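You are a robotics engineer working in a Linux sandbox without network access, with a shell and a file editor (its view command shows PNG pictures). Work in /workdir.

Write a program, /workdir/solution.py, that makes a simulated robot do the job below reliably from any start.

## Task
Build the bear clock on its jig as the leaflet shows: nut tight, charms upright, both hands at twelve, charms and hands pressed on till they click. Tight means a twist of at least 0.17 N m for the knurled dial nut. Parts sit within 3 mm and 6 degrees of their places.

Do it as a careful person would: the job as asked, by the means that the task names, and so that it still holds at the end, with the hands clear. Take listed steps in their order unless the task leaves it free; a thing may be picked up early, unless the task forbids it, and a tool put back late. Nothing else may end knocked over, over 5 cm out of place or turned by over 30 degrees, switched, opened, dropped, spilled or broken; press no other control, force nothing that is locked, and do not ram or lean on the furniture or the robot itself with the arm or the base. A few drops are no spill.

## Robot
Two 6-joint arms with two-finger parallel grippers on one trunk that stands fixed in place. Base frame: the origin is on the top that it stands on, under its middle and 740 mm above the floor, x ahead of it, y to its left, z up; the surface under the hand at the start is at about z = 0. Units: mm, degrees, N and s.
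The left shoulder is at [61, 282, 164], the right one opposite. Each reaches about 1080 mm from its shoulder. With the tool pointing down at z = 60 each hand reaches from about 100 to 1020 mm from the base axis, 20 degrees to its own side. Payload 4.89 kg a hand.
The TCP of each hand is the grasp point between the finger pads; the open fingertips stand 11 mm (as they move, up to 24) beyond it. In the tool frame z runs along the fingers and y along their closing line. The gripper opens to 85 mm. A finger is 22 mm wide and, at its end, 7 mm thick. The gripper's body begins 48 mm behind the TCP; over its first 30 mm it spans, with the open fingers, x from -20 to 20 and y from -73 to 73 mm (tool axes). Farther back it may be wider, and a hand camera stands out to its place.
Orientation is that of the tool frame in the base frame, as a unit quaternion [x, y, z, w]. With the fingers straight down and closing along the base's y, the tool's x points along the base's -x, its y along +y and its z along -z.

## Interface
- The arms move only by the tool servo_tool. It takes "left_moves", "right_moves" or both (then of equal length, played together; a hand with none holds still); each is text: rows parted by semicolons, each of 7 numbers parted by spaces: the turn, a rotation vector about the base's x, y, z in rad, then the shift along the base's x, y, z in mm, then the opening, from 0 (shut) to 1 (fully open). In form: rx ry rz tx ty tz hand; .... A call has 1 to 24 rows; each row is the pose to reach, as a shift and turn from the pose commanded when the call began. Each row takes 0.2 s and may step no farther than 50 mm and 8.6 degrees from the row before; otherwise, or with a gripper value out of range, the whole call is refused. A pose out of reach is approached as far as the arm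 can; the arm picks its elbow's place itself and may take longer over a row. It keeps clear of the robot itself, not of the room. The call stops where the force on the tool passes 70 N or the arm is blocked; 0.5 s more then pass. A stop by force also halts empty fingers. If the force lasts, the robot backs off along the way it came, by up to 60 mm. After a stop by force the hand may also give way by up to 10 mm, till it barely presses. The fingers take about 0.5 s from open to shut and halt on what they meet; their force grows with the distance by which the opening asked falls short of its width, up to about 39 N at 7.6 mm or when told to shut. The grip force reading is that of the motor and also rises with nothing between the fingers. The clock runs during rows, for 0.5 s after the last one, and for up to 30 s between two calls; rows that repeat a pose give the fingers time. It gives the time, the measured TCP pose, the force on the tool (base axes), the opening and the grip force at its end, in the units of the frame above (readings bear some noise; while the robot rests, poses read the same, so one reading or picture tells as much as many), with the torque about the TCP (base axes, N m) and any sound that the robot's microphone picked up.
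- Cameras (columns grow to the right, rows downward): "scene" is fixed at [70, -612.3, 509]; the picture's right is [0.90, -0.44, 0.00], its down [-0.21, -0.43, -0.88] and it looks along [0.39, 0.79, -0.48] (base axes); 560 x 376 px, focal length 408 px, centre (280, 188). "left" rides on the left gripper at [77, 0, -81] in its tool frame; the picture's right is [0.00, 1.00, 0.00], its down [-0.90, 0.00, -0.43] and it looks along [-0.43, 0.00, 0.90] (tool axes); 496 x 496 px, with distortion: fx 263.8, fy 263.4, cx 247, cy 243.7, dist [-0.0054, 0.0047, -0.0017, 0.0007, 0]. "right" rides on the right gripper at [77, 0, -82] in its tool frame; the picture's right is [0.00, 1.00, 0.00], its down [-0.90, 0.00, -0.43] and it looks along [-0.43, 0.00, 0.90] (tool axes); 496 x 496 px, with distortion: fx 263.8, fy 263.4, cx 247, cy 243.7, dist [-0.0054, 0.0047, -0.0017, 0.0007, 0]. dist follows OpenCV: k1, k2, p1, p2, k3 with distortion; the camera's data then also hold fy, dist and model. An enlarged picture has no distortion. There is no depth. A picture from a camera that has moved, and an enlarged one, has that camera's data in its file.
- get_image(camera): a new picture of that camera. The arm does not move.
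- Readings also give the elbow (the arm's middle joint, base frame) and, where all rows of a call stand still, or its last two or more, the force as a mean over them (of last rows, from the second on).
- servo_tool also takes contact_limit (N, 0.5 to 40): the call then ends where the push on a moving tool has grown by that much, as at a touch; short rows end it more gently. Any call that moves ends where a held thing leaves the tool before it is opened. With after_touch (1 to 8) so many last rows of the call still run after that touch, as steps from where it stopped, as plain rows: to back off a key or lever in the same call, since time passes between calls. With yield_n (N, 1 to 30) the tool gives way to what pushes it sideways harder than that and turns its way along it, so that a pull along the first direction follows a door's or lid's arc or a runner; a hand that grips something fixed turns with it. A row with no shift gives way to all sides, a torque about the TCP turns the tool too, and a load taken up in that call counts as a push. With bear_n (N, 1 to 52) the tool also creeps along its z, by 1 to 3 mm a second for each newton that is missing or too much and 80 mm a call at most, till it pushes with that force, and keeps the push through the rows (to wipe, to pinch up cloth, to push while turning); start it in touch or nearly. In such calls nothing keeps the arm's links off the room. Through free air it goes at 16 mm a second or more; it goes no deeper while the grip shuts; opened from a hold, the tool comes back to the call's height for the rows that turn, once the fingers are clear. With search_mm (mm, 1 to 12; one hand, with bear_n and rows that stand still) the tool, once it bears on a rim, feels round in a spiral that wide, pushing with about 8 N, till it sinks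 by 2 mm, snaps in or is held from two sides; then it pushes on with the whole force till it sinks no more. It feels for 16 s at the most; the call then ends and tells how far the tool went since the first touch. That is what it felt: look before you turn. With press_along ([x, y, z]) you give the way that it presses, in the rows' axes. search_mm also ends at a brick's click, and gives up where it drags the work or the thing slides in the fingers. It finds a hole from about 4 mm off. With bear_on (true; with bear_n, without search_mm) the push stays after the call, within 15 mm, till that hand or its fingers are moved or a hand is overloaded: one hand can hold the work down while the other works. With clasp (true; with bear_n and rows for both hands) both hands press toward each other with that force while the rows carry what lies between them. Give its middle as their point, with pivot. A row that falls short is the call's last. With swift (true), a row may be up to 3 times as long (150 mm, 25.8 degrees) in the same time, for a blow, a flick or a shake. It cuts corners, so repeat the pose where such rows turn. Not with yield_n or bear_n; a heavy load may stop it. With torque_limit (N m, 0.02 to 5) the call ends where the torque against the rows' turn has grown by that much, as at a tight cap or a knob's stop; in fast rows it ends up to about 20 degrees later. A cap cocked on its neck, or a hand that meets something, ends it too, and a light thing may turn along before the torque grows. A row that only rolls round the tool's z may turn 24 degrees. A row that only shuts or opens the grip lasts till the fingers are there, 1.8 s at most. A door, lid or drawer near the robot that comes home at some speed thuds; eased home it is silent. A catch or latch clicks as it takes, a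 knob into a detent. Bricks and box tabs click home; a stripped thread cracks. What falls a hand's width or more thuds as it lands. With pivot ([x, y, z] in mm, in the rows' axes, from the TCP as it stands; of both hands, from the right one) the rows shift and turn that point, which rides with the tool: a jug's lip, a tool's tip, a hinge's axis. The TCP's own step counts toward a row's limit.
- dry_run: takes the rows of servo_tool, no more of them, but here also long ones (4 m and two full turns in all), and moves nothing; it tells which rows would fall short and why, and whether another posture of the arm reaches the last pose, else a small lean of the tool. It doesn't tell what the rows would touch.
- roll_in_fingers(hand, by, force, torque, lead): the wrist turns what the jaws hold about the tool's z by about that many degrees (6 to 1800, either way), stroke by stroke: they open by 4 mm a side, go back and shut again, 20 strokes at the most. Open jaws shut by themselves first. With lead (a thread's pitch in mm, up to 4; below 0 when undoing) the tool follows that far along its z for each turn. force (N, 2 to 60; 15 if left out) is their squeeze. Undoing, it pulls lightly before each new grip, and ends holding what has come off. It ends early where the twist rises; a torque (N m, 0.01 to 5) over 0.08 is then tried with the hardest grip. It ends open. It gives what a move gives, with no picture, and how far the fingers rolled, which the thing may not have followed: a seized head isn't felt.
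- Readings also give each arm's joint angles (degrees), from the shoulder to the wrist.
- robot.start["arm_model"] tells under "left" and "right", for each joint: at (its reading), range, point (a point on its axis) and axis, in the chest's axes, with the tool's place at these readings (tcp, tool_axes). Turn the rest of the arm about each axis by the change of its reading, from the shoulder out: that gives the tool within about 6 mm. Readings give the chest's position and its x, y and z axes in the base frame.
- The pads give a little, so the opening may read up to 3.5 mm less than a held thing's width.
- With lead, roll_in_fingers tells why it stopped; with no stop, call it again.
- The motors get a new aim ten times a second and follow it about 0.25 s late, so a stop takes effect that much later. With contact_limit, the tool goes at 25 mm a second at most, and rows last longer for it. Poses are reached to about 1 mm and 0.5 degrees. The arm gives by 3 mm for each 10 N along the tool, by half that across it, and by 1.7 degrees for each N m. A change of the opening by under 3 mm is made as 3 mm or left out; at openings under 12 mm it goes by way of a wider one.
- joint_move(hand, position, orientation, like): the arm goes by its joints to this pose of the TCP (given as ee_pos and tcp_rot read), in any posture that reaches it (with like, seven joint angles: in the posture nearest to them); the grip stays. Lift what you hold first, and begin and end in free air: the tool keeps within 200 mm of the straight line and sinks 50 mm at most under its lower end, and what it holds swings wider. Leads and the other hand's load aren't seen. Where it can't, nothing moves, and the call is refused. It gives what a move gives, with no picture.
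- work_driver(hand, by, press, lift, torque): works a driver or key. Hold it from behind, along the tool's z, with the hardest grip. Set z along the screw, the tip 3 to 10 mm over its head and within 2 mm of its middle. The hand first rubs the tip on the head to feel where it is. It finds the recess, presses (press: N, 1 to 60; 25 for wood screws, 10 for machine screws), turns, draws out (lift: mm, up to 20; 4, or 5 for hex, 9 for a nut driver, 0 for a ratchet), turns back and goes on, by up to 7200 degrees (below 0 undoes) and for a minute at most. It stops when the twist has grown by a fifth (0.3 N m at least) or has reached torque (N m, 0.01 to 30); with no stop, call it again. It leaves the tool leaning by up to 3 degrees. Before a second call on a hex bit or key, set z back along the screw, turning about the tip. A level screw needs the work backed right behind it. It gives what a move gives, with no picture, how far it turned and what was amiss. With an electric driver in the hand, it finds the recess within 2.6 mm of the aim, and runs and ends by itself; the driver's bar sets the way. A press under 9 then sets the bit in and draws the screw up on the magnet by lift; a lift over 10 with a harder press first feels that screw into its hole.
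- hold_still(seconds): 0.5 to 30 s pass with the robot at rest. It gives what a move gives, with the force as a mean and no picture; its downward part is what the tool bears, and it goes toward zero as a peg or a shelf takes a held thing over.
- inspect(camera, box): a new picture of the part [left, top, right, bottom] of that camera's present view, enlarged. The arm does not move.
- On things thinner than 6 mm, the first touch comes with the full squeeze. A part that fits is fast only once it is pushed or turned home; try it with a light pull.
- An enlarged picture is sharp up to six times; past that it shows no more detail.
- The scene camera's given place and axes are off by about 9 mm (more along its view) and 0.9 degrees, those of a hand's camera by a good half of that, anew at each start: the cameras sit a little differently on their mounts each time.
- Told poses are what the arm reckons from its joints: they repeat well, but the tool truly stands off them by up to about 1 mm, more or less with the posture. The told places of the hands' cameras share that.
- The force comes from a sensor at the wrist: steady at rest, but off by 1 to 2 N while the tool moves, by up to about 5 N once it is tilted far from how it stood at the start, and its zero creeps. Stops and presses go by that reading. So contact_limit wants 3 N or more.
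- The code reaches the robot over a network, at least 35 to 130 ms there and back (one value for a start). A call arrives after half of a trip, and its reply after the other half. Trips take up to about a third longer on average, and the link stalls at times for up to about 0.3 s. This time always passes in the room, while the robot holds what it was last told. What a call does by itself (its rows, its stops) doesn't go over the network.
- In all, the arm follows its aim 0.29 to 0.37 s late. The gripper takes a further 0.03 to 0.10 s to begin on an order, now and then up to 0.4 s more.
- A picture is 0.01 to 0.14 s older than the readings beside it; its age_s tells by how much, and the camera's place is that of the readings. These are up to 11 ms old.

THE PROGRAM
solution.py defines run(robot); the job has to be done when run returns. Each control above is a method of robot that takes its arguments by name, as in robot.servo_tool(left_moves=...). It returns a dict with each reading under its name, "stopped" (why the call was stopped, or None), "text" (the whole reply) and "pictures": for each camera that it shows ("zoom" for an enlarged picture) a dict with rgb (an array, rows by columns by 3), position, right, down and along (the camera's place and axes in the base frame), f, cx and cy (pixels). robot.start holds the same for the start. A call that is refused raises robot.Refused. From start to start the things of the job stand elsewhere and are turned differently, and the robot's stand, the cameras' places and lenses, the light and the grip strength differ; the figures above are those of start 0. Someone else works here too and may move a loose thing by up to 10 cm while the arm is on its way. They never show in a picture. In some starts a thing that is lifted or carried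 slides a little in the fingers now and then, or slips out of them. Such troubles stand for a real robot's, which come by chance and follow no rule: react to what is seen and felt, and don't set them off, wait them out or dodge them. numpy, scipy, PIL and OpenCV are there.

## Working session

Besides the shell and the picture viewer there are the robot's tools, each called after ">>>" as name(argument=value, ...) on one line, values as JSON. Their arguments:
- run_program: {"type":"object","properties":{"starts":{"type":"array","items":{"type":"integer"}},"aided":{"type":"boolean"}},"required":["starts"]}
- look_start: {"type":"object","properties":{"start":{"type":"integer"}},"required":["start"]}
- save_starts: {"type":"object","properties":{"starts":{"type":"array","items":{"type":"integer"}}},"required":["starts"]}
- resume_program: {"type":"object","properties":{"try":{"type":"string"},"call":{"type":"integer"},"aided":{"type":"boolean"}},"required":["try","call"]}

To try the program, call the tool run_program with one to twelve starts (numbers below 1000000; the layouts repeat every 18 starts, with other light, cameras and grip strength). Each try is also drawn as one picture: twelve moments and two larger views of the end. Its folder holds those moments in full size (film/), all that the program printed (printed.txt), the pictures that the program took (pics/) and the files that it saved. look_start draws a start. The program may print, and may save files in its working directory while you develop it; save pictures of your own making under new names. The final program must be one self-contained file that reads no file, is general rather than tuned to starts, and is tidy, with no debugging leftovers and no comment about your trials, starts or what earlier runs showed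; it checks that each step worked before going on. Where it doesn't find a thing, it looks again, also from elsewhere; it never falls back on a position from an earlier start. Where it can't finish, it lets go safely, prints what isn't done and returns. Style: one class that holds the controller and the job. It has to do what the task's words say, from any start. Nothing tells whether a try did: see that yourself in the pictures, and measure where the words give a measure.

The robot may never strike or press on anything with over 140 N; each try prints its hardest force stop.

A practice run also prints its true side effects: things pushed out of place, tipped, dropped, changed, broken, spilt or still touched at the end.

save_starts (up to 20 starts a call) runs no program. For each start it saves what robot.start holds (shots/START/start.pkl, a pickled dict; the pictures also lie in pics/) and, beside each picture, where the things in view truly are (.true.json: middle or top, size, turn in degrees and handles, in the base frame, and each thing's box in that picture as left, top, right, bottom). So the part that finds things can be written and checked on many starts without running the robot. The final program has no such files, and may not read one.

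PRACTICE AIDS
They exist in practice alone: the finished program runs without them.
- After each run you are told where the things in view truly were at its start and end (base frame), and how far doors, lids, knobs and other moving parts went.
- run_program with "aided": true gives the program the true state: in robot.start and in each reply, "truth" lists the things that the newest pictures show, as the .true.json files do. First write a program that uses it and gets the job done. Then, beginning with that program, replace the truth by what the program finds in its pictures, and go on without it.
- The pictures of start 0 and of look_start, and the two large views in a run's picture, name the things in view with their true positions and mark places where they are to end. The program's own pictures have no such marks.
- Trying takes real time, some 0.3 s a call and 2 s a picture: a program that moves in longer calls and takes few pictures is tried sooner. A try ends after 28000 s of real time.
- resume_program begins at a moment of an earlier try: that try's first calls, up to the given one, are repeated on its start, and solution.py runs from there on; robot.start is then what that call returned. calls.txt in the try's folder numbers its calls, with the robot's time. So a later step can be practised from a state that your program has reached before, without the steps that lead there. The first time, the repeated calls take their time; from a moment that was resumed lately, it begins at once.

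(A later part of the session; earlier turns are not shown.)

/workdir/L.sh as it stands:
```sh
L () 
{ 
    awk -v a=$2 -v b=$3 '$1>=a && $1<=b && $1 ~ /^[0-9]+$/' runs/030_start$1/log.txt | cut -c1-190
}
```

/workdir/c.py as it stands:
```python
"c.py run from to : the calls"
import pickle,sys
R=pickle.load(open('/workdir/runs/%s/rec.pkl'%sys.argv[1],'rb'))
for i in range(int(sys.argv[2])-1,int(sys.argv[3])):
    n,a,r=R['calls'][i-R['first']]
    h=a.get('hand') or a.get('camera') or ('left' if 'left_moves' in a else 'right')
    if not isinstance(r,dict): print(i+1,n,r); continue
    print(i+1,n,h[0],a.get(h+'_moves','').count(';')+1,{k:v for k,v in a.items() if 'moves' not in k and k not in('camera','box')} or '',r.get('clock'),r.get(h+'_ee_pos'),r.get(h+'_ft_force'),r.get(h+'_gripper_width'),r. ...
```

>>> run_program(starts=[58,61,62,65,67,69,71,72,73,75,77,78])

```text
start 58: the program ran to its end; ended at 1354 s after 807 calls; force stops 0; side effects: none; picture: runs/031_start58/film.png
truly, at the start (base frame, mm): clock movement middle [537.0, 124.0, 27.0], turned 107.0 degrees; bear dial middle [232.0, 639.0, 65.0], turned -90.0 degrees; knurled dial nut middle [424.0, 83.0, 5.0], turned 0.0 degrees; pegged bear middle [76.0, 179.0, 9.0], turned -16.0 degrees; pegged bear middle [133.0, 198.0, 9.0], turned -60.0 degrees; pegged bear middle [230.0, 57.0, 16.0], turned -97.0 degrees; pegged bear middle [108.0, 11.0, 9.0], turned -104.0 degrees; pegged heart middle [65.0, 70.0, 9.0], turned 157.0 degrees; pegged heart middle [316.0, 211.0, 9.0], turned -4.0 degrees; pegged heart middle [125.0, 84.0, 9.0], turned 138.0 degrees; pegged heart middle [234.0, -86.0, 9.0], turned 43.0 degrees; pegged star middle [454.0, 162.0, 9.0], turned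 -88.0 degrees; pegged star middle [495.0, 247.0, 9.0], turned 132.0 degrees; pegged star middle [175.0, 343.0, 8.0], turned 45.0 degrees; pegged star middle [261.0, 208.0, 10.0], turned -147.0 degrees; hour hand middle [441.0, 41.0, 5.0], turned -80.0 degrees
truly, at the end (base frame, mm): clock movement middle [316.0, 360.0, 73.0], turned -89.0 degrees; bear dial middle [308.0, 360.0, 67.0], turned -88.0 degrees; knurled dial nut middle [305.0, 360.0, 76.0], turned -125.0 degrees; pegged bear middle [309.0, 274.0, 73.0], turned -88.0 degrees; pegged bear middle [392.0, 363.0, 73.0], turned -88.0 degrees; pegged bear middle [304.0, 446.0, 73.0], turned -88.0 degrees; pegged bear middle [220.0, 358.0, 73.0], turned -87.0 degrees; pegged heart middle [228.0, 401.0, 73.0], turned -89.0 degrees; pegged heart middle [380.0, 319.0, 73.0], turned -88.0 degrees; pegged heart middle [263.0, 285.0, 73.0], turned -87.0 degrees; pegged heart middle [345.0, 436.0, 73.0], turned -88.0 degrees; pegged star middle [379.0, 404.0, 73.0], turned -162.0 degrees; pegged star middle [260.0, 435.0, 73.0], turned -16.0 degrees; pegged star middle [351.0, 286.0, 73.0], turned -161.0 degrees; pegged star middle [231.0, 314.0, 73.0], turned 128.0 degrees; hour hand middle [326.0, 361.0, 87.0], turned -88.0 degrees
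The clock is built.
done 17 clock 1353.7
cpu 59 s

start 61: the program ran to its end; ended at 1598 s after 947 calls; force stops 0; side effects: none; picture: runs/031_start61/film.png
truly, at the start (base frame, mm): bear dial middle [149.0, 1027.0, 65.0], turned -65.0 degrees; knurled dial nut middle [411.0, 532.0, 5.0], turned 64.0 degrees; pegged bear middle [83.0, 670.0, 9.0], turned -35.0 degrees; pegged bear middle [180.0, 463.0, 16.0], turned -85.0 degrees; pegged bear middle [180.0, 407.0, 16.0], turned -97.0 degrees; pegged heart middle [117.0, 521.0, 9.0], turned 63.0 degrees; pegged heart middle [487.0, 475.0, 9.0], turned -86.0 degrees; pegged heart middle [30.0, 538.0, 9.0], turned -114.0 degrees; pegged star middle [459.0, 426.0, 8.0], turned -27.0 degrees; pegged star middle [351.0, 545.0, 9.0], turned -159.0 degrees; pegged star middle [438.0, 679.0, 9.0], turned 80.0 degrees; pegged star middle [433.0, 622.0, 9.0], turned -102.0 degrees; hour hand middle [470.0, 417.0, 5.0], turned -48.0 degrees; minute hand middle [499.0, 330.0, 6.0], turned 132.0 degrees; leaflet middle [649.0, -160.0, 133.0], turned -90.0 degrees; wooden block middle [150.0, 1028.0, 30.0], turned -65.0 degrees
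truly, at the end (base frame, mm): bear dial middle [258.0, 710.0, 67.0], turned -89.0 degrees; knurled dial nut middle [255.0, 710.0, 76.0], turned -50.0 degrees; pegged bear middle [342.0, 712.0, 73.0], turned -89.0 degrees; pegged bear middle [257.0, 624.0, 73.0], turned -88.0 degrees; pegged bear middle [170.0, 709.0, 73.0], turned -88.0 degrees; pegged bear middle [255.0, 796.0, 73.0], turned -89.0 degrees; pegged heart middle [329.0, 668.0, 73.0], turned -88.0 degrees; pegged heart middle [296.0, 785.0, 73.0], turned -89.0 degrees; pegged heart middle [179.0, 752.0, 73.0], turned -88.0 degrees; pegged heart middle [212.0, 635.0, 73.0], turned -89.0 degrees; pegged star middle [329.0, 753.0, 73.0], turned -161.0 degrees; pegged star middle [298.0, 635.0, 73.0], turned 128.0 degrees; pegged star middle [181.0, 668.0, 73.0], turned -16.0 degrees; pegged star middle [212.0, 784.0, 73.0], turned -88.0 degrees; hour hand middle [276.0, 711.0, 87.0], turned -89.0 degrees; minute hand middle [285.0, 711.0, 99.0], turned -89.0 degrees
The clock is built.
done 17 clock 1597.5
cpu 64 s

start 62: the program ran to its end; ended at 1738 s after 981 calls; force stops 0; side effects: none; picture: runs/031_start62/film.png
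truly, at the start (base frame, mm): clock movement middle [450.0, 169.0, 27.0], turned -87.0 degrees; bear dial middle [277.0, 615.0, 46.0], turned -83.0 degrees; knurled dial nut middle [476.0, 82.0, 5.0], turned -106.0 degrees; pegged bear middle [170.0, 197.0, 9.0], turned -14.0 degrees; pegged bear middle [113.0, 176.0, 9.0], turned 142.0 degrees; pegged bear middle [153.0, -24.0, 9.0], turned -13.0 degrees; pegged heart middle [302.0, 237.0, 8.0], turned 37.0 degrees; pegged heart middle [435.0, 329.0, 9.0], turned 2.0 degrees; pegged heart middle [86.0, -42.0, 9.0], turned -85.0 degrees; pegged heart middle [421.0, 78.0, 9.0], turned -19.0 degrees; pegged star middle [540.0, 139.0, 9.0], turned 94.0 degrees; pegged star middle [537.0, 33.0, 9.0], turned 122.0 degrees; pegged star middle [500.0, 312.0, 9.0], turned -151.0 degrees; pegged star middle [359.0, 217.0, 9.0], turned 47.0 degrees; hour hand middle [451.0, 23.0, 5.0], turned -79.0 degrees; minute hand middle [392.0, -71.0, 6.0], turned -66.0 degrees
truly, at the end (base frame, mm): clock movement middle [316.0, 360.0, 73.0], turned -90.0 degrees; bear dial middle [309.0, 360.0, 67.0], turned -89.0 degrees; knurled dial nut middle [305.0, 360.0, 76.0], turned 143.0 degrees; pegged bear middle [306.0, 446.0, 73.0], turned -89.0 degrees; pegged bear middle [393.0, 362.0, 73.0], turned -89.0 degrees; pegged bear middle [308.0, 274.0, 73.0], turned -89.0 degrees; pegged bear middle [221.0, 359.0, 73.0], turned -89.0 degrees; pegged heart middle [263.0, 285.0, 73.0], turned -89.0 degrees; pegged heart middle [380.0, 318.0, 73.0], turned -90.0 degrees; pegged heart middle [347.0, 435.0, 73.0], turned -89.0 degrees; pegged heart middle [230.0, 402.0, 73.0], turned -90.0 degrees; pegged star middle [262.0, 433.0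, 73.0], turned -160.0 degrees; pegged star middle [380.0, 406.0, 73.0], turned -18.0 degrees; pegged star middle [230.0, 317.0, 73.0], turned 54.0 degrees; pegged star middle [348.0, 287.0, 73.0], turned 55.0 degrees; hour hand middle [326.0, 361.0, 87.0], turned -89.0 degrees
The clock is built.
done 17 clock 1738.3
cpu 117 s

start 65: the program ran to its end; ended at 1398 s after 877 calls; force stops 0; side effects: none; picture: runs/031_start65/film.png
truly, at the start (base frame, mm): clock movement middle [517.0, 313.0, 27.0], turned -115.0 degrees; bear dial middle [391.0, 641.0, 65.0], turned -101.0 degrees; knurled dial nut middle [477.0, 93.0, 5.0], turned 119.0 degrees; pegged bear middle [310.0, 233.0, 10.0], turned -32.0 degrees; pegged bear middle [228.0, 171.0, 16.0], turned 35.0 degrees; pegged heart middle [474.0, 143.0, 9.0], turned -100.0 degrees; pegged heart middle [83.0, 212.0, 9.0], turned -51.0 degrees; pegged heart middle [527.0, 45.0, 9.0], turned -1.0 degrees; pegged heart middle [285.0, 114.0, 16.0], turned 163.0 degrees; pegged star middle [433.0, 342.0, 9.0], turned 38.0 degrees; pegged star middle [418.0, 172.0, 9.0], turned 128.0 degrees; pegged star middle [174.0, -95.0, 9.0], turned 93.0 degrees; pegged star middle [405.0, 97.0, 9.0], turned 107.0 degrees; hour hand middle [462.0, 17.0, 5.0], turned -78.0 degrees; minute hand middle [341.0, -115.0, 6.0], turned -43.0 degrees; wooden block middle [393.0, 640.0, 30.0], turned -101.0 degrees
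truly, at the end (base frame, mm): clock movement middle [316.0, 360.0, 73.0], turned -91.0 degrees; bear dial middle [308.0, 360.0, 67.0], turned -91.0 degrees; knurled dial nut middle [305.0, 360.0, 76.0], turned 19.0 degrees; pegged bear middle [392.0, 359.0, 73.0], turned -91.0 degrees; pegged bear middle [308.0, 446.0, 73.0], turned -91.0 degrees; pegged bear middle [305.0, 274.0, 73.0], turned -93.0 degrees; pegged bear middle [221.0, 362.0, 73.0], turned -91.0 degrees; pegged heart middle [261.0, 287.0, 73.0], turned -90.0 degrees; pegged heart middle [231.0, 405.0, 73.0], turned -91.0 degrees; pegged heart middle [349.0, 434.0, 73.0], turned -91.0 degrees; pegged heart middle [378.0, 316.0, 73.0], turned -91.0 degrees; pegged star middle [348.0, 285.0, 73.0], turned -91.0 degrees; pegged star middle [230.0, 320.0, 73.0], turned -19.0 degrees; pegged star middle [381.0, 403.0, 73.0], turned -19.0 degrees; pegged star middle [264.0, 437.0, 73.0], turned -20.0 degrees; hour hand middle [326.0, 361.0, 87.0], turned -87.0 degrees
The clock is built.
done 17 clock 1398.1
cpu 49 s

start 67: the program ran to its end; ended at 1471 s after 834 calls; force stops 0; side effects: none; picture: runs/031_start67/film.png
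truly, at the start (base frame, mm): clock movement middle [494.0, 425.0, 27.0], turned 66.0 degrees; bear dial middle [304.0, 652.0, 65.0], turned -109.0 degrees; knurled dial nut middle [405.0, 101.0, 5.0], turned -127.0 degrees; pegged bear middle [133.0, 276.0, 9.0], turned -157.0 degrees; pegged bear middle [76.0, 221.0, 9.0], turned 55.0 degrees; pegged bear middle [192.0, 37.0, 10.0], turned 114.0 degrees; pegged bear middle [276.0, -92.0, 9.0], turned -156.0 degrees; pegged heart middle [124.0, 4.0, 9.0], turned 149.0 degrees; pegged heart middle [179.0, 283.0, 9.0], turned 24.0 degrees; pegged heart middle [527.0, 176.0, 9.0], turned 48.0 degrees; pegged heart middle [363.0, 210.0, 8.0], turned 93.0 degrees; pegged star middle [151.0, 199.0, 9.0], turned -163.0 degrees; pegged star middle [499.0, 95.0, 9.0], turned 72.0 degrees; pegged star middle [419.0, 240.0, 9.0], turned -158.0 degrees; pegged star middle [438.0, 186.0, 9.0], turned -171.0 degrees; hour hand middle [427.0, -8.0, 5.0], turned -115.0 degrees
truly, at the end (base frame, mm): clock movement middle [317.0, 360.0, 73.0], turned -90.0 degrees; bear dial middle [309.0, 361.0, 67.0], turned -89.0 degrees; knurled dial nut middle [306.0, 360.0, 76.0], turned 126.0 degrees; pegged bear middle [393.0, 363.0, 73.0], turned -90.0 degrees; pegged bear middle [309.0, 274.0, 73.0], turned -88.0 degrees; pegged bear middle [221.0, 358.0, 73.0], turned -89.0 degrees; pegged bear middle [305.0, 446.0, 73.0], turned -89.0 degrees; pegged heart middle [346.0, 436.0, 73.0], turned -86.0 degrees; pegged heart middle [264.0, 285.0, 73.0], turned -85.0 degrees; pegged heart middle [229.0, 402.0, 73.0], turned -88.0 degrees; pegged heart middle [380.0, 319.0, 73.0], turned -92.0 degrees; pegged star middle [231.0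, 317.0, 73.0], turned 55.0 degrees; pegged star middle [379.0, 407.0, 73.0], turned -17.0 degrees; pegged star middle [349.0, 288.0, 73.0], turned 55.0 degrees; pegged star middle [259.0, 435.0, 73.0], turned 56.0 degrees; hour hand middle [327.0, 361.0, 87.0], turned -89.0 degrees
The clock is built.
done 17 clock 1471.3
cpu 58 s

start 69: the program ran to its end; ended at 1428 s after 820 calls; force stops 0; side effects: none; picture: runs/031_start69/film.png
truly, at the start (base frame, mm): clock movement middle [453.0, 411.0, 27.0], turned -16.0 degrees; bear dial middle [212.0, 562.0, 65.0], turned -107.0 degrees; knurled dial nut middle [416.0, 151.0, 5.0], turned -62.0 degrees; pegged bear middle [78.0, 211.0, 9.0], turned -81.0 degrees; pegged bear middle [180.0, 63.0, 16.0], turned -85.0 degrees; pegged bear middle [180.0, 7.0, 16.0], turned -97.0 degrees; pegged bear middle [163.0, -124.0, 9.0], turned 24.0 degrees; pegged heart middle [91.0, 46.0, 9.0], turned 179.0 degrees; pegged heart middle [237.0, 177.0, 9.0], turned 58.0 degrees; pegged heart middle [423.0, 286.0, 9.0], turned -23.0 degrees; pegged heart middle [25.0, 208.0, 9.0], turned 91.0 degrees; pegged star middle [309.0, -139.0, 9.0], turned -12.0 degrees; pegged star middle [380.0, 85.0, 9.0], turned -83.0 degrees; pegged star middle [536.0, 103.0, 9.0], turned 105.0 degrees; pegged star middle [434.0, 97.0, 9.0], turned -85.0 degrees; hour hand middle [483.0, 6.0, 5.0], turned -82.0 degrees
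truly, at the end (base frame, mm): clock movement middle [266.0, 310.0, 73.0], turned -89.0 degrees; bear dial middle [258.0, 310.0, 67.0], turned -88.0 degrees; knurled dial nut middle [255.0, 310.0, 76.0], turned -167.0 degrees; pegged bear middle [342.0, 314.0, 73.0], turned -86.0 degrees; pegged bear middle [170.0, 306.0, 73.0], turned -88.0 degrees; pegged bear middle [260.0, 224.0, 73.0], turned -88.0 degrees; pegged bear middle [253.0, 396.0, 73.0], turned -88.0 degrees; pegged heart middle [294.0, 386.0, 73.0], turned -89.0 degrees; pegged heart middle [330.0, 270.0, 73.0], turned -89.0 degrees; pegged heart middle [214.0, 234.0, 73.0], turned -84.0 degrees; pegged heart middle [178.0, 350.0, 73.0], turned -85.0 degrees; pegged star middle [328.0, 355.0, 73.0], turned -160.0 degrees; pegged star middle [300.0, 236.0, 73.0], turned 127.0 degrees; pegged star middle [209.0, 384.0, 73.0], turned -15.0 degrees; pegged star middle [181.0, 263.0, 73.0], turned 128.0 degrees; hour hand middle [276.0, 306.0, 87.0], turned -101.0 degrees
Stopped, as the hour hand does not sit right in its place. Not done: hour hand, minute hand.
done 15 clock 1427.6
cpu 58 s

start 71: the program ran to its end; ended at 1491 s after 940 calls; force stops 0; side effects: none; picture: runs/031_start71/film.png
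truly, at the start (base frame, mm): clock movement middle [480.0, 359.0, 27.0], turned -103.0 degrees; bear dial middle [306.0, 594.0, 65.0], turned -124.0 degrees; knurled dial nut middle [521.0, 132.0, 5.0], turned -49.0 degrees; pegged bear middle [340.0, 228.0, 9.0], turned 57.0 degrees; pegged bear middle [230.0, 113.0, 16.0], turned -85.0 degrees; pegged bear middle [102.0, 213.0, 9.0], turned -107.0 degrees; pegged bear middle [230.0, 1.0, 16.0], turned -84.0 degrees; pegged heart middle [554.0, -19.0, 9.0], turned -100.0 degrees; pegged heart middle [284.0, 113.0, 16.0], turned -84.0 degrees; pegged heart middle [185.0, 334.0, 10.0], turned 36.0 degrees; pegged heart middle [261.0, 204.0, 10.0], turned 75.0 degrees; pegged star middle [273.0, -84.0, 9.0], turned -63.0 degrees; pegged star middle [431.0, 257.0, 12.0], turned -25.0 degrees; pegged star middle [514.0, 46.0, 9.0], turned -9.0 degrees; pegged star middle [115.0, 138.0, 9.0], turned -145.0 degrees; hour hand middle [436.0, 127.0, 5.0], turned -116.0 degrees
truly, at the end (base frame, mm): clock movement middle [316.0, 360.0, 73.0], turned -91.0 degrees; bear dial middle [308.0, 360.0, 67.0], turned -90.0 degrees; knurled dial nut middle [305.0, 360.0, 76.0], turned -173.0 degrees; pegged bear middle [392.0, 359.0, 73.0], turned -91.0 degrees; pegged bear middle [307.0, 446.0, 73.0], turned -90.0 degrees; pegged bear middle [306.0, 274.0, 73.0], turned -90.0 degrees; pegged bear middle [220.0, 360.0, 73.0], turned -90.0 degrees; pegged heart middle [348.0, 434.0, 73.0], turned -89.0 degrees; pegged heart middle [230.0, 403.0, 73.0], turned -90.0 degrees; pegged heart middle [379.0, 317.0, 73.0], turned -90.0 degrees; pegged heart middle [261.0, 286.0, 73.0], turned -89.0 degrees; pegged star middle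 [380.0, 401.0, 73.0], turned -162.0 degrees; pegged star middle [349.0, 285.0, 73.0], turned -91.0 degrees; pegged star middle [263.0, 433.0, 73.0], turned -162.0 degrees; pegged star middle [229.0, 318.0, 73.0], turned 55.0 degrees; hour hand middle [326.0, 361.0, 88.0], turned -88.0 degrees
The clock is built.
done 17 clock 1491.3
cpu 63 s

start 72: the program ran to its end; ended at 1225 s after 752 calls; force stops 0; side effects: none; picture: runs/031_start72/film.png
truly, at the start (base frame, mm): clock movement middle [503.0, 72.0, 27.0], turned -174.0 degrees; bear dial middle [260.0, 584.0, 65.0], turned -55.0 degrees; knurled dial nut middle [498.0, -44.0, 5.0], turned 157.0 degrees; pegged bear middle [317.0, 94.0, 10.0], turned 116.0 degrees; pegged bear middle [265.0, 8.0, 16.0], turned -95.0 degrees; pegged bear middle [255.0, -47.0, 16.0], turned -107.0 degrees; pegged bear middle [245.0, -102.0, 16.0], turned -94.0 degrees; pegged heart middle [173.0, -59.0, 9.0], turned -31.0 degrees; pegged heart middle [546.0, 238.0, 9.0], turned 2.0 degrees; pegged heart middle [508.0, 159.0, 9.0], turned 92.0 degrees; pegged heart middle [140.0, 166.0, 9.0], turned -167.0 degrees; pegged star middle [274.0, -219.0, 9.0], turned -91.0 degrees; pegged star middle [436.0, 261.0, 9.0], turned 62.0 degrees; pegged star middle [178.0, 59.0, 9.0], turned 38.0 degrees; pegged star middle [324.0, -203.0, 9.0], turned -162.0 degrees; hour hand middle [641.0, -64.0, 5.0], turned -159.0 degrees
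truly, at the end (base frame, mm): bear dial middle [307.0, 261.0, 67.0], turned -90.0 degrees; knurled dial nut middle [304.0, 260.0, 76.0], turned 49.0 degrees; pegged bear middle [392.0, 261.0, 73.0], turned -89.0 degrees; pegged bear middle [220.0, 260.0, 73.0], turned -89.0 degrees; pegged bear middle [305.0, 347.0, 73.0], turned -89.0 degrees; pegged bear middle [306.0, 175.0, 73.0], turned -89.0 degrees; pegged heart middle [346.0, 335.0, 73.0], turned -88.0 degrees; pegged heart middle [378.0, 218.0, 73.0], turned -89.0 degrees; pegged heart middle [261.0, 186.0, 73.0], turned -90.0 degrees; pegged heart middle [229.0, 303.0, 73.0], turned -88.0 degrees; pegged star middle [377.0, 303.0, 73.0], turned 126.0 degrees; pegged star middle [348.0, 188.0, 73.0], turned -16.0 degrees; pegged star middle [232.0, 217.0, 73.0], turned -90.0 degrees; pegged star middle [259.0, 336.0, 73.0], turned 54.0 degrees; hour hand middle [325.0, 261.0, 87.0], turned -89.0 degrees; minute hand middle [335.0, 261.0, 99.0], turned -89.0 degrees
The clock is built.
done 17 clock 1224.7
cpu 50 s

start 73: the program ran to its end; ended at 1216 s after 752 calls; force stops 0; side effects: none; picture: runs/031_start73/film.png
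truly, at the start (base frame, mm): clock movement middle [576.0, -38.0, 27.0], turned -69.0 degrees; bear dial middle [269.0, 533.0, 65.0], turned -85.0 degrees; knurled dial nut middle [460.0, 188.0, 5.0], turned 64.0 degrees; pegged bear middle [298.0, 128.0, 9.0], turned -156.0 degrees; pegged bear middle [230.0, 13.0, 16.0], turned -85.0 degrees; pegged bear middle [230.0, -43.0, 16.0], turned -97.0 degrees; pegged bear middle [230.0, -99.0, 16.0], turned -84.0 degrees; pegged heart middle [552.0, 273.0, 9.0], turned -31.0 degrees; pegged heart middle [159.0, -27.0, 9.0], turned -61.0 degrees; pegged heart middle [118.0, 27.0, 9.0], turned 173.0 degrees; pegged star middle [292.0, -186.0, 9.0], turned 87.0 degrees; pegged star middle [340.0, -213.0, 9.0], turned 97.0 degrees; pegged star middle [488.0, 270.0, 9.0], turned -9.0 degrees; pegged star middle [427.0, 135.0, 9.0], turned -115.0 degrees; hour hand middle [476.0, 27.0, 5.0], turned 43.0 degrees; minute hand middle [497.0, -157.0, 6.0], turned 127.0 degrees
truly, at the end (base frame, mm): clock movement middle [317.0, 261.0, 73.0], turned -90.0 degrees; bear dial middle [309.0, 261.0, 67.0], turned -89.0 degrees; knurled dial nut middle [306.0, 260.0, 76.0], turned -41.0 degrees; pegged bear middle [393.0, 262.0, 73.0], turned -89.0 degrees; pegged bear middle [221.0, 260.0, 73.0], turned -90.0 degrees; pegged bear middle [306.0, 347.0, 73.0], turned -89.0 degrees; pegged bear middle [308.0, 175.0, 73.0], turned -89.0 degrees; pegged heart middle [380.0, 218.0, 73.0], turned -92.0 degrees; pegged heart middle [347.0, 336.0, 73.0], turned -91.0 degrees; pegged heart middle [230.0, 303.0, 73.0], turned -92.0 degrees; pegged heart middle [263.0, 186.0, 73.0], turned -89.0 degrees; pegged star middle [263.0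, 336.0, 73.0], turned -18.0 degrees; pegged star middle [380.0, 306.0, 73.0], turned -17.0 degrees; pegged star middle [350.0, 185.0, 73.0], turned -162.0 degrees; pegged star middle [231.0, 218.0, 73.0], turned 56.0 degrees; hour hand middle [327.0, 260.0, 87.0], turned -90.0 degrees
The clock is built.
done 17 clock 1216.5
cpu 48 s

start 75: the program ran to its end; ended at 1168 s after 696 calls; force stops 0; side effects: none; picture: runs/031_start75/film.png
truly, at the start (base frame, mm): clock movement middle [582.0, -278.0, 27.0], turned 148.0 degrees; bear dial middle [496.0, 447.0, 5.0], turned 141.0 degrees; knurled dial nut middle [433.0, -30.0, 5.0], turned -98.0 degrees; pegged bear middle [240.0, -253.0, 10.0], turned -4.0 degrees; pegged heart middle [426.0, 148.0, 8.0], turned 31.0 degrees; pegged heart middle [500.0, 217.0, 9.0], turned -42.0 degrees; pegged star middle [469.0, 50.0, 9.0], turned -84.0 degrees; pegged star middle [555.0, -68.0, 9.0], turned -32.0 degrees; hour hand middle [490.0, -53.0, 5.0], turned 38.0 degrees; minute hand middle [618.0, -121.0, 6.0], turned -22.0 degrees; leaflet middle [686.0, 180.0, 133.0], turned -90.0 degrees; thumb nut middle [435.0, -380.0, 7.0], turned -90.0 degrees; thumb nut middle [375.0, -380.0, 7.0], turned -90.0 degrees; bridge bar middle [400.0, -450.0, 6.0], turned -90.0 degrees; bridge bar middle [400.0, -520.0, 6.0], turned -90.0 degrees; top bearing middle [305.0, -380.0, 16.0], turned -95.0 degrees
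truly, at the end (base frame, mm): bear dial middle [307.0, 159.0, 67.0], turned -89.0 degrees; knurled dial nut middle [305.0, 159.0, 76.0], turned 153.0 degrees; pegged bear middle [392.0, 161.0, 73.0], turned -90.0 degrees; pegged bear middle [307.0, 73.0, 73.0], turned -89.0 degrees; pegged bear middle [220.0, 158.0, 73.0], turned -90.0 degrees; pegged bear middle [304.0, 245.0, 73.0], turned -89.0 degrees; pegged heart middle [228.0, 201.0, 73.0], turned -89.0 degrees; pegged heart middle [379.0, 118.0, 73.0], turned -90.0 degrees; pegged heart middle [262.0, 84.0, 73.0], turned -88.0 degrees; pegged heart middle [345.0, 235.0, 73.0], turned -88.0 degrees; pegged star middle [347.0, 85.0, 73.0], turned 126.0 degrees; pegged star middle [261.0, 232.0, 73.0], turned -161.0 degrees; pegged star middle [379.0, 205.0, 73.0], turned -17.0 degrees; pegged star middle [232.0, 115.0, 73.0], turned -90.0 degrees; hour hand middle [326.0, 160.0, 87.0], turned -89.0 degrees; minute hand middle [335.0, 160.0, 99.0], turned -89.0 degrees
The clock is built.
done 17 clock 1168.4
cpu 45 s

start 77: the program ran to its end; ended at 1259 s after 746 calls; force stops 0; side effects: none; picture: runs/031_start77/film.png
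truly, at the start (base frame, mm): clock movement middle [476.0, 118.0, 27.0], turned 98.0 degrees; bear dial middle [382.0, 505.0, 65.0], turned -89.0 degrees; knurled dial nut middle [399.0, 107.0, 5.0], turned 174.0 degrees; pegged bear middle [89.0, 50.0, 9.0], turned 56.0 degrees; pegged bear middle [180.0, 7.0, 16.0], turned -97.0 degrees; pegged bear middle [101.0, -66.0, 9.0], turned 74.0 degrees; pegged heart middle [274.0, -150.0, 9.0], turned 94.0 degrees; pegged heart middle [381.0, 250.0, 8.0], turned 22.0 degrees; pegged heart middle [406.0, 190.0, 9.0], turned -177.0 degrees; pegged heart middle [374.0, 60.0, 9.0], turned -3.0 degrees; pegged star middle [396.0, 370.0, 9.0], turned 11.0 degrees; pegged star middle [74.0, -121.0, 9.0], turned -153.0 degrees; pegged star middle [59.0, 232.0, 9.0], turned -22.0 degrees; hour hand middle [378.0, -22.0, 5.0], turned -81.0 degrees; minute hand middle [547.0, -61.0, 6.0], turned -142.0 degrees; wooden block middle [384.0, 505.0, 30.0], turned -89.0 degrees
truly, at the end (base frame, mm): clock movement middle [266.0, 310.0, 73.0], turned -89.0 degrees; bear dial middle [258.0, 310.0, 67.0], turned -88.0 degrees; knurled dial nut middle [255.0, 310.0, 76.0], turned 72.0 degrees; pegged bear middle [342.0, 314.0, 73.0], turned -87.0 degrees; pegged bear middle [260.0, 224.0, 73.0], turned -88.0 degrees; pegged bear middle [170.0, 306.0, 73.0], turned -87.0 degrees; pegged bear middle [252.0, 396.0, 73.0], turned -89.0 degrees; pegged heart middle [294.0, 386.0, 73.0], turned -88.0 degrees; pegged heart middle [330.0, 270.0, 73.0], turned -87.0 degrees; pegged heart middle [214.0, 234.0, 73.0], turned -88.0 degrees; pegged heart middle [178.0, 350.0, 73.0], turned -87.0 degrees; pegged star middle [302.0, 237.0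, 73.0], turned -88.0 degrees; pegged star middle [184.0, 264.0, 73.0], turned -88.0 degrees; pegged star middle [326.0, 357.0, 73.0], turned 56.0 degrees; pegged star middle [209.0, 384.0, 73.0], turned -15.0 degrees; hour hand middle [276.0, 311.0, 87.0], turned -88.0 degrees
The clock is built.
done 17 clock 1259.5
cpu 56 s

start 78: the program ran to its end; ended at 1433 s after 844 calls; force stops 0; side effects: none; picture: runs/031_start78/film.png
truly, at the start (base frame, mm): clock movement middle [449.0, 711.0, 27.0], turned -132.0 degrees; bear dial middle [320.0, 1053.0, 65.0], turned -80.0 degrees; knurled dial nut middle [425.0, 622.0, 5.0], turned -57.0 degrees; pegged bear middle [156.0, 676.0, 9.0], turned 30.0 degrees; pegged bear middle [193.0, 404.0, 9.0], turned -73.0 degrees; pegged heart middle [534.0, 485.0, 9.0], turned -2.0 degrees; pegged heart middle [414.0, 525.0, 9.0], turned 158.0 degrees; pegged heart middle [481.0, 439.0, 9.0], turned 150.0 degrees; pegged heart middle [281.0, 337.0, 9.0], turned -79.0 degrees; pegged star middle [432.0, 834.0, 9.0], turned -108.0 degrees; pegged star middle [429.0, 341.0, 9.0], turned -53.0 degrees; pegged star middle [354.0, 561.0, 9.0], turned -65.0 degrees; pegged star middle [368.0, 656.0, 9.0], turned 94.0 degrees; hour hand middle [507.0, 527.0, 5.0], turned -77.0 degrees; minute hand middle [412.0, 454.0, 6.0], turned 177.0 degrees; wooden block middle [322.0, 1053.0, 30.0], turned -80.0 degrees
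truly, at the end (base frame, mm): clock movement middle [267.0, 810.0, 73.0], turned -90.0 degrees; bear dial middle [259.0, 810.0, 67.0], turned -89.0 degrees; knurled dial nut middle [256.0, 810.0, 76.0], turned -166.0 degrees; pegged bear middle [343.0, 811.0, 73.0], turned -89.0 degrees; pegged bear middle [171.0, 809.0, 73.0], turned -89.0 degrees; pegged bear middle [258.0, 724.0, 73.0], turned -89.0 degrees; pegged bear middle [256.0, 896.0, 73.0], turned -88.0 degrees; pegged heart middle [213.0, 735.0, 73.0], turned -88.0 degrees; pegged heart middle [330.0, 768.0, 73.0], turned -88.0 degrees; pegged heart middle [180.0, 852.0, 73.0], turned -88.0 degrees; pegged heart middle [297.0, 885.0, 73.0], turned -87.0 degrees; pegged star middle [298.0, 735.0, 73.0], turned 126.0 degrees; pegged star middle [330.0, 853.0, 73.0], turned -161.0 degrees; pegged star middle [182.0, 765.0, 73.0], turned -160.0 degrees; pegged star middle [212.0, 885.0, 73.0], turned -17.0 degrees; hour hand middle [277.0, 810.0, 87.0], turned -89.0 degrees
Stopped, as no loose minute hand is to be seen. Not done: minute hand.
done 16 clock 1432.5
cpu 58 s
```

```bash
cd /workdir && sed -i 's/030/${RUN:-031}/' L.sh && cat L.sh && . ./L.sh; grep -n "===== hour" runs/031_start69/log.txt; awk '/===== hour/{f=1} f' runs/031_start69/log.txt | cut -c1-200 | head -70
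```

```text
L () 
{ 
    awk -v a=$2 -v b=$3 '$1>=a && $1<=b && $1 ~ /^[0-9]+$/' runs/${RUN:-031}_start$1/log.txt | cut -c1-190
}
282: 692 1243.6 ===== hour hand
 692 1243.6 ===== hour hand
 698 1252.3 examined hour hand [483.49   3.91  11.31] 2 0.9 ('(463.0 3.5 -0.3 yaw -81.6 tilt 0.0)', np.float64(-0.3))
 698 1252.3 grip right True cost 3.71 dir 90 pitch 0.0 own 3.4
 703 1259.6 standoff 0.88 (462.6 3.7 0.0 yaw -81.6 tilt 0.0) [-0.39  0.24  0.  ]
 705 1262.9 down [ 0.12  0.67 -0.07] False
 706 1264.3 shut 16.0 15.93
 710 1270.1 held 0.89 0.89 [-0.89 -0.3  -0.11] [0.   0.   6.74]
 711 1270.1 base 1.0 (254.0 310.4 71.8 yaw -88.7 tilt 0.0)
 717 1281.7 pushed 22 [ 0.06 -0.13 -2.22] ['snap'] ripper_width: 14.8
right_grip_force: 26.3
right_joint angles: [65.0, 40.6, 0.0, 70.2, 110.9, 89.9, 56.8]
right_elbow: [171.1, -167.0, 487.0]
right joints allow a turn about the tool's z of: [110.0, -230.0]
chest position: [-0.0, 0.0, 164.0]
chest axes: [[1.0, 0.0, 0.0001], [0.0, 1.0, 0.0002], [-0.0001, -0.0002, 1.0]]
heard: snap
 722 1288.2 base 0.97 (253.7 310.4 71.7 yaw -88.7 tilt 0.0)
 723 1288.2 seated hour hand 0.87 (-0.1 -0.0 0.2 yaw -13.4 tilt 0.0)
 723 1288.2 TURN HOME
 726 1293.6 down [-0.21  0.89 -0.04] False
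 727 1295.0 shut 16.0 14.8
 733 1302.3 base 0.98 (253.6 310.4 71.6 yaw -88.6 tilt 0.0)
 734 1302.3 seated hour hand 0.87 (-0.1 -0.0 0.1 yaw -13.4 tilt 0.0)
 734 1302.3 TURN HOME
 737 1307.8 down [-0.06  0.13 -0.15] False
 738 1309.2 shut 16.0 14.8
 744 1316.7 base 0.97 (253.7 310.6 71.8 yaw -88.1 tilt 0.0)
 745 1316.7 seated hour hand 0.82 (-0.0 -0.0 0.0 yaw -13.4 tilt 0.0)
 745 1316.7 TURN HOME
 748 1322.0 down [ 0.21 -0.01 -0.11] False
 749 1323.5 shut 16.0 14.8
 755 1331.0 base 0.95 (254.3 310.4 71.6 yaw -87.8 tilt 0.0)
 756 1331.0 seated hour hand 0.77 (-0.0 -0.0 0.1 yaw -13.4 tilt 0.0)
 756 1331.0 TURN HOME
 759 1336.7 down [-0.1   0.1  -0.59] False
 760 1338.1 shut 16.0 14.8
 766 1345.9 base 0.95 (254.0 310.0 71.8 yaw -87.5 tilt 0.0)
 767 1345.9 seated hour hand 0.83 (-0.0 -0.0 0.2 yaw -13.4 tilt 0.0)
 767 1345.9 TURN HOME
 770 1351.7 down [-0.01 -0.17 -0.49] False
 771 1353.1 shut 16.0 14.8
 777 1361.0 base 0.97 (254.4 310.2 71.7 yaw -87.5 tilt 0.0)
 778 1361.0 seated hour hand 0.76 (0.0 -0.0 0.2 yaw -13.5 tilt 0.0)
 778 1361.0 TURN HOME
 781 1366.7 down [ 0.18 -0.1  -0.03] False
 782 1368.1 shut 16.0 14.8
 788 1376.0 base 0.97 (254.0 310.2 71.5 yaw -87.5 tilt 0.0)
 789 1376.0 seated hour hand 0.79 (0.0 -0.1 0.1 yaw -13.5 tilt 0.0)
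 789 1376.0 TURN HOME
 792 1382.0 down [-0.21  0.74 -0.11] False
 793 1383.4 shut 16.0 14.8
 799 1391.5 base 0.96 (254.3 310.0 71.7 yaw -87.5 tilt 0.1)
 800 1391.5 seated hour hand 0.84 (-0.0 -0.0 -0.0 yaw -13.5 tilt 0.0)
 800 1391.5 TURN HOME
 803 1397.7 down [ 0.34 -0.21 -0.37] False
 804 1399.1 shut 16.0 14.8
 810 1407.3 base 0.97 (254.0 310.1 71.7 yaw -87.5 tilt 0.0)
 811 1407.3 seated hour hand 0.79 (0.0 -0.0 0.0 yaw -13.5 tilt 0.0)
 811 1407.3 TURN HOME
 814 1413.2 down [ 0.07 -0.15  0.03] False
 815 1414.6 shut 16.0 14.8
```

```bash
cd /workdir && awk '/===== minute/{f=1} f' runs/031_start78/log.txt | cut -c1-200 | head -40; grep -n "minute" runs/031_start78/log.txt | head -5 | cut -c1-150
```

```text
 747 1285.7 ===== minute hand
 753 1294.8 examined minute hand [416.48 453.7   10.54] 2 0.96 ('(413.4 485.3 0.8 yaw 177.1 tilt 0.0)', np.float64(0.8))
 753 1294.8 grip left True cost 3.83 dir -90 pitch 0.0 own 3.4
 758 1302.8 standoff 0.7 (412.9 485.9 0.0 yaw 177.1 tilt 0.0) [-0.54  0.56  0.  ]
 760 1305.8 down [ 0.73  0.64 -0.17] False
 761 1307.2 shut 16.0 15.91
 765 1313.4 held 0.72 0.72 [ 1.11 -0.8  -1.15] [-0.    0.   -0.19]
 766 1313.4 base 1.0 (253.7 810.3 71.9 yaw -88.9 tilt 0.0)
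 769 1319.2 pushed 22 [-0.58  0.5   6.82] [] False
 773 1322.9 held 0.68 0.7 [ 5.28  0.64 -5.09] [ 0.04 -4.97 -0.08]
 774 1322.9 base 1.0 (254.1 810.0 71.9 yaw -88.9 tilt 0.0)
 780 1333.2 pushed 22 [-2.03  1.42  2.3 ] [] False
 781 1336.9 pushed 32 [-2.33  1.42  2.1 ] [] False
 786 1342.6 base 1.0 (254.9 810.3 71.7 yaw -89.1 tilt 0.0)
 787 1342.6 seated minute hand 0.4 False
 787 1342.6 RECOVER minute hand [254.9  810.31  92.8 ] None
236: 747 1285.7 ===== minute hand
237: 753 1294.8 examined minute hand [416.48 453.7   10.54] 2 0.96 ('(413.4 485.3 0.8 yaw 177.1 tilt 0.0)', np.float64(0.8))
250: 787 1342.6 seated minute hand 0.4 False
251: 787 1342.6 RECOVER minute hand [254.9  810.31  92.8 ] None
```

```bash
cd /workdir && export OMP_NUM_THREADS=1; cat v.py; python3 v.py 031_start69 703 710 723 734 && cp tmp/a.png tmp/a1.png; python3 v.py 031_start78 765 773 786 787 790 793; python3 c.py 031_start69 711 733
```

```text
"v.py run call... : sheet of the program's pictures"
from lib import *
P={p.call:p for p in pics(sys.argv[1])}
ims=[bgr(P[int(c)]) for c in sys.argv[2:]]
sheet(ims,'tmp/a.png',min(len(ims),4),360)
711 inspect r 1  None None None None  
712 servo_tool r 2  1271.6 [253.5, 310.3, 128.3] [1.2, 0.7, 0.4] 16.0  
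713 servo_tool r 2  1272.9 [252.2, 311.0, 128.5] [1.0, 0.8, 0.3] 16.0  
714 servo_tool r 2  1274.1 [253.6, 310.2, 127.5] [0.9, 0.8, 0.6] 16.0  
715 servo_tool r 2  1275.3 [253.0, 311.1, 128.3] [1.1, 0.5, 0.6] 16.0  
716 servo_tool r 2  1276.5 [252.7, 310.4, 127.4] [1.3, 0.4, 0.7] 16.0  
717 servo_tool r 22 {'contact_limit': 22} 1281.7 [253.1, 310.5, 106.4] [-0.9, -4.0, 15.1] 14.8 snap 
718 servo_tool r 2  1283.9 [253.1, 310.5, 106.4] [1.0, 0.7, 0.8] 21.2  
719 servo_tool r 4  1285.5 [252.7, 310.6, 139.0] [1.0, 0.8, 0.3] 21.2  
720 servo_tool r 2  1287.1 [252.7, 310.6, 138.9] [1.2, 0.8, 0.5] 85.2  
721 hold_still r 1 {'seconds': 0.5} 1288.2 [252.7, 310.6, 138.9] [0.9, 0.9, 0.3] 85.2  
722 inspect r 1  None None None None  
723 inspect r 1  None None None None  
724 servo_tool r 6  1290.6 [253.8, 310.8, 148.5] [0.8, 1.1, 0.6] 20.4  
725 servo_tool r 1  1291.6 [252.0, 310.3, 128.6] [1.5, 0.6, 1.1] 20.4  
726 servo_tool r 6 {'contact_limit': 6} 1293.6 [252.6, 311.7, 108.7] [1.3, 0.6, 1.3] 20.4  
727 servo_tool r 2  1295.0 [252.6, 311.4, 108.8] [1.3, -0.5, 1.3] 16.0  
728 servo_tool r 5  1296.8 [252.8, 310.7, 108.9] [1.5, 0.6, 1.0] 14.8  
729 servo_tool r 2  1298.0 [252.8, 310.7, 108.8] [0.8, 0.3, 0.8] 21.2  
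730 servo_tool r 4  1299.6 [253.0, 310.9, 148.9] [1.2, 0.7, 0.2] 21.2  
731 servo_tool r 2  1301.2 [253.0, 310.9, 148.7] [1.0, 0.7, 0.2] 85.2  
732 hold_still r 1 {'seconds': 0.5} 1302.3 [253.0, 310.9, 148.7] [1.4, 0.6, 0.5] 85.2  
733 inspect r 1  None None None None  
```

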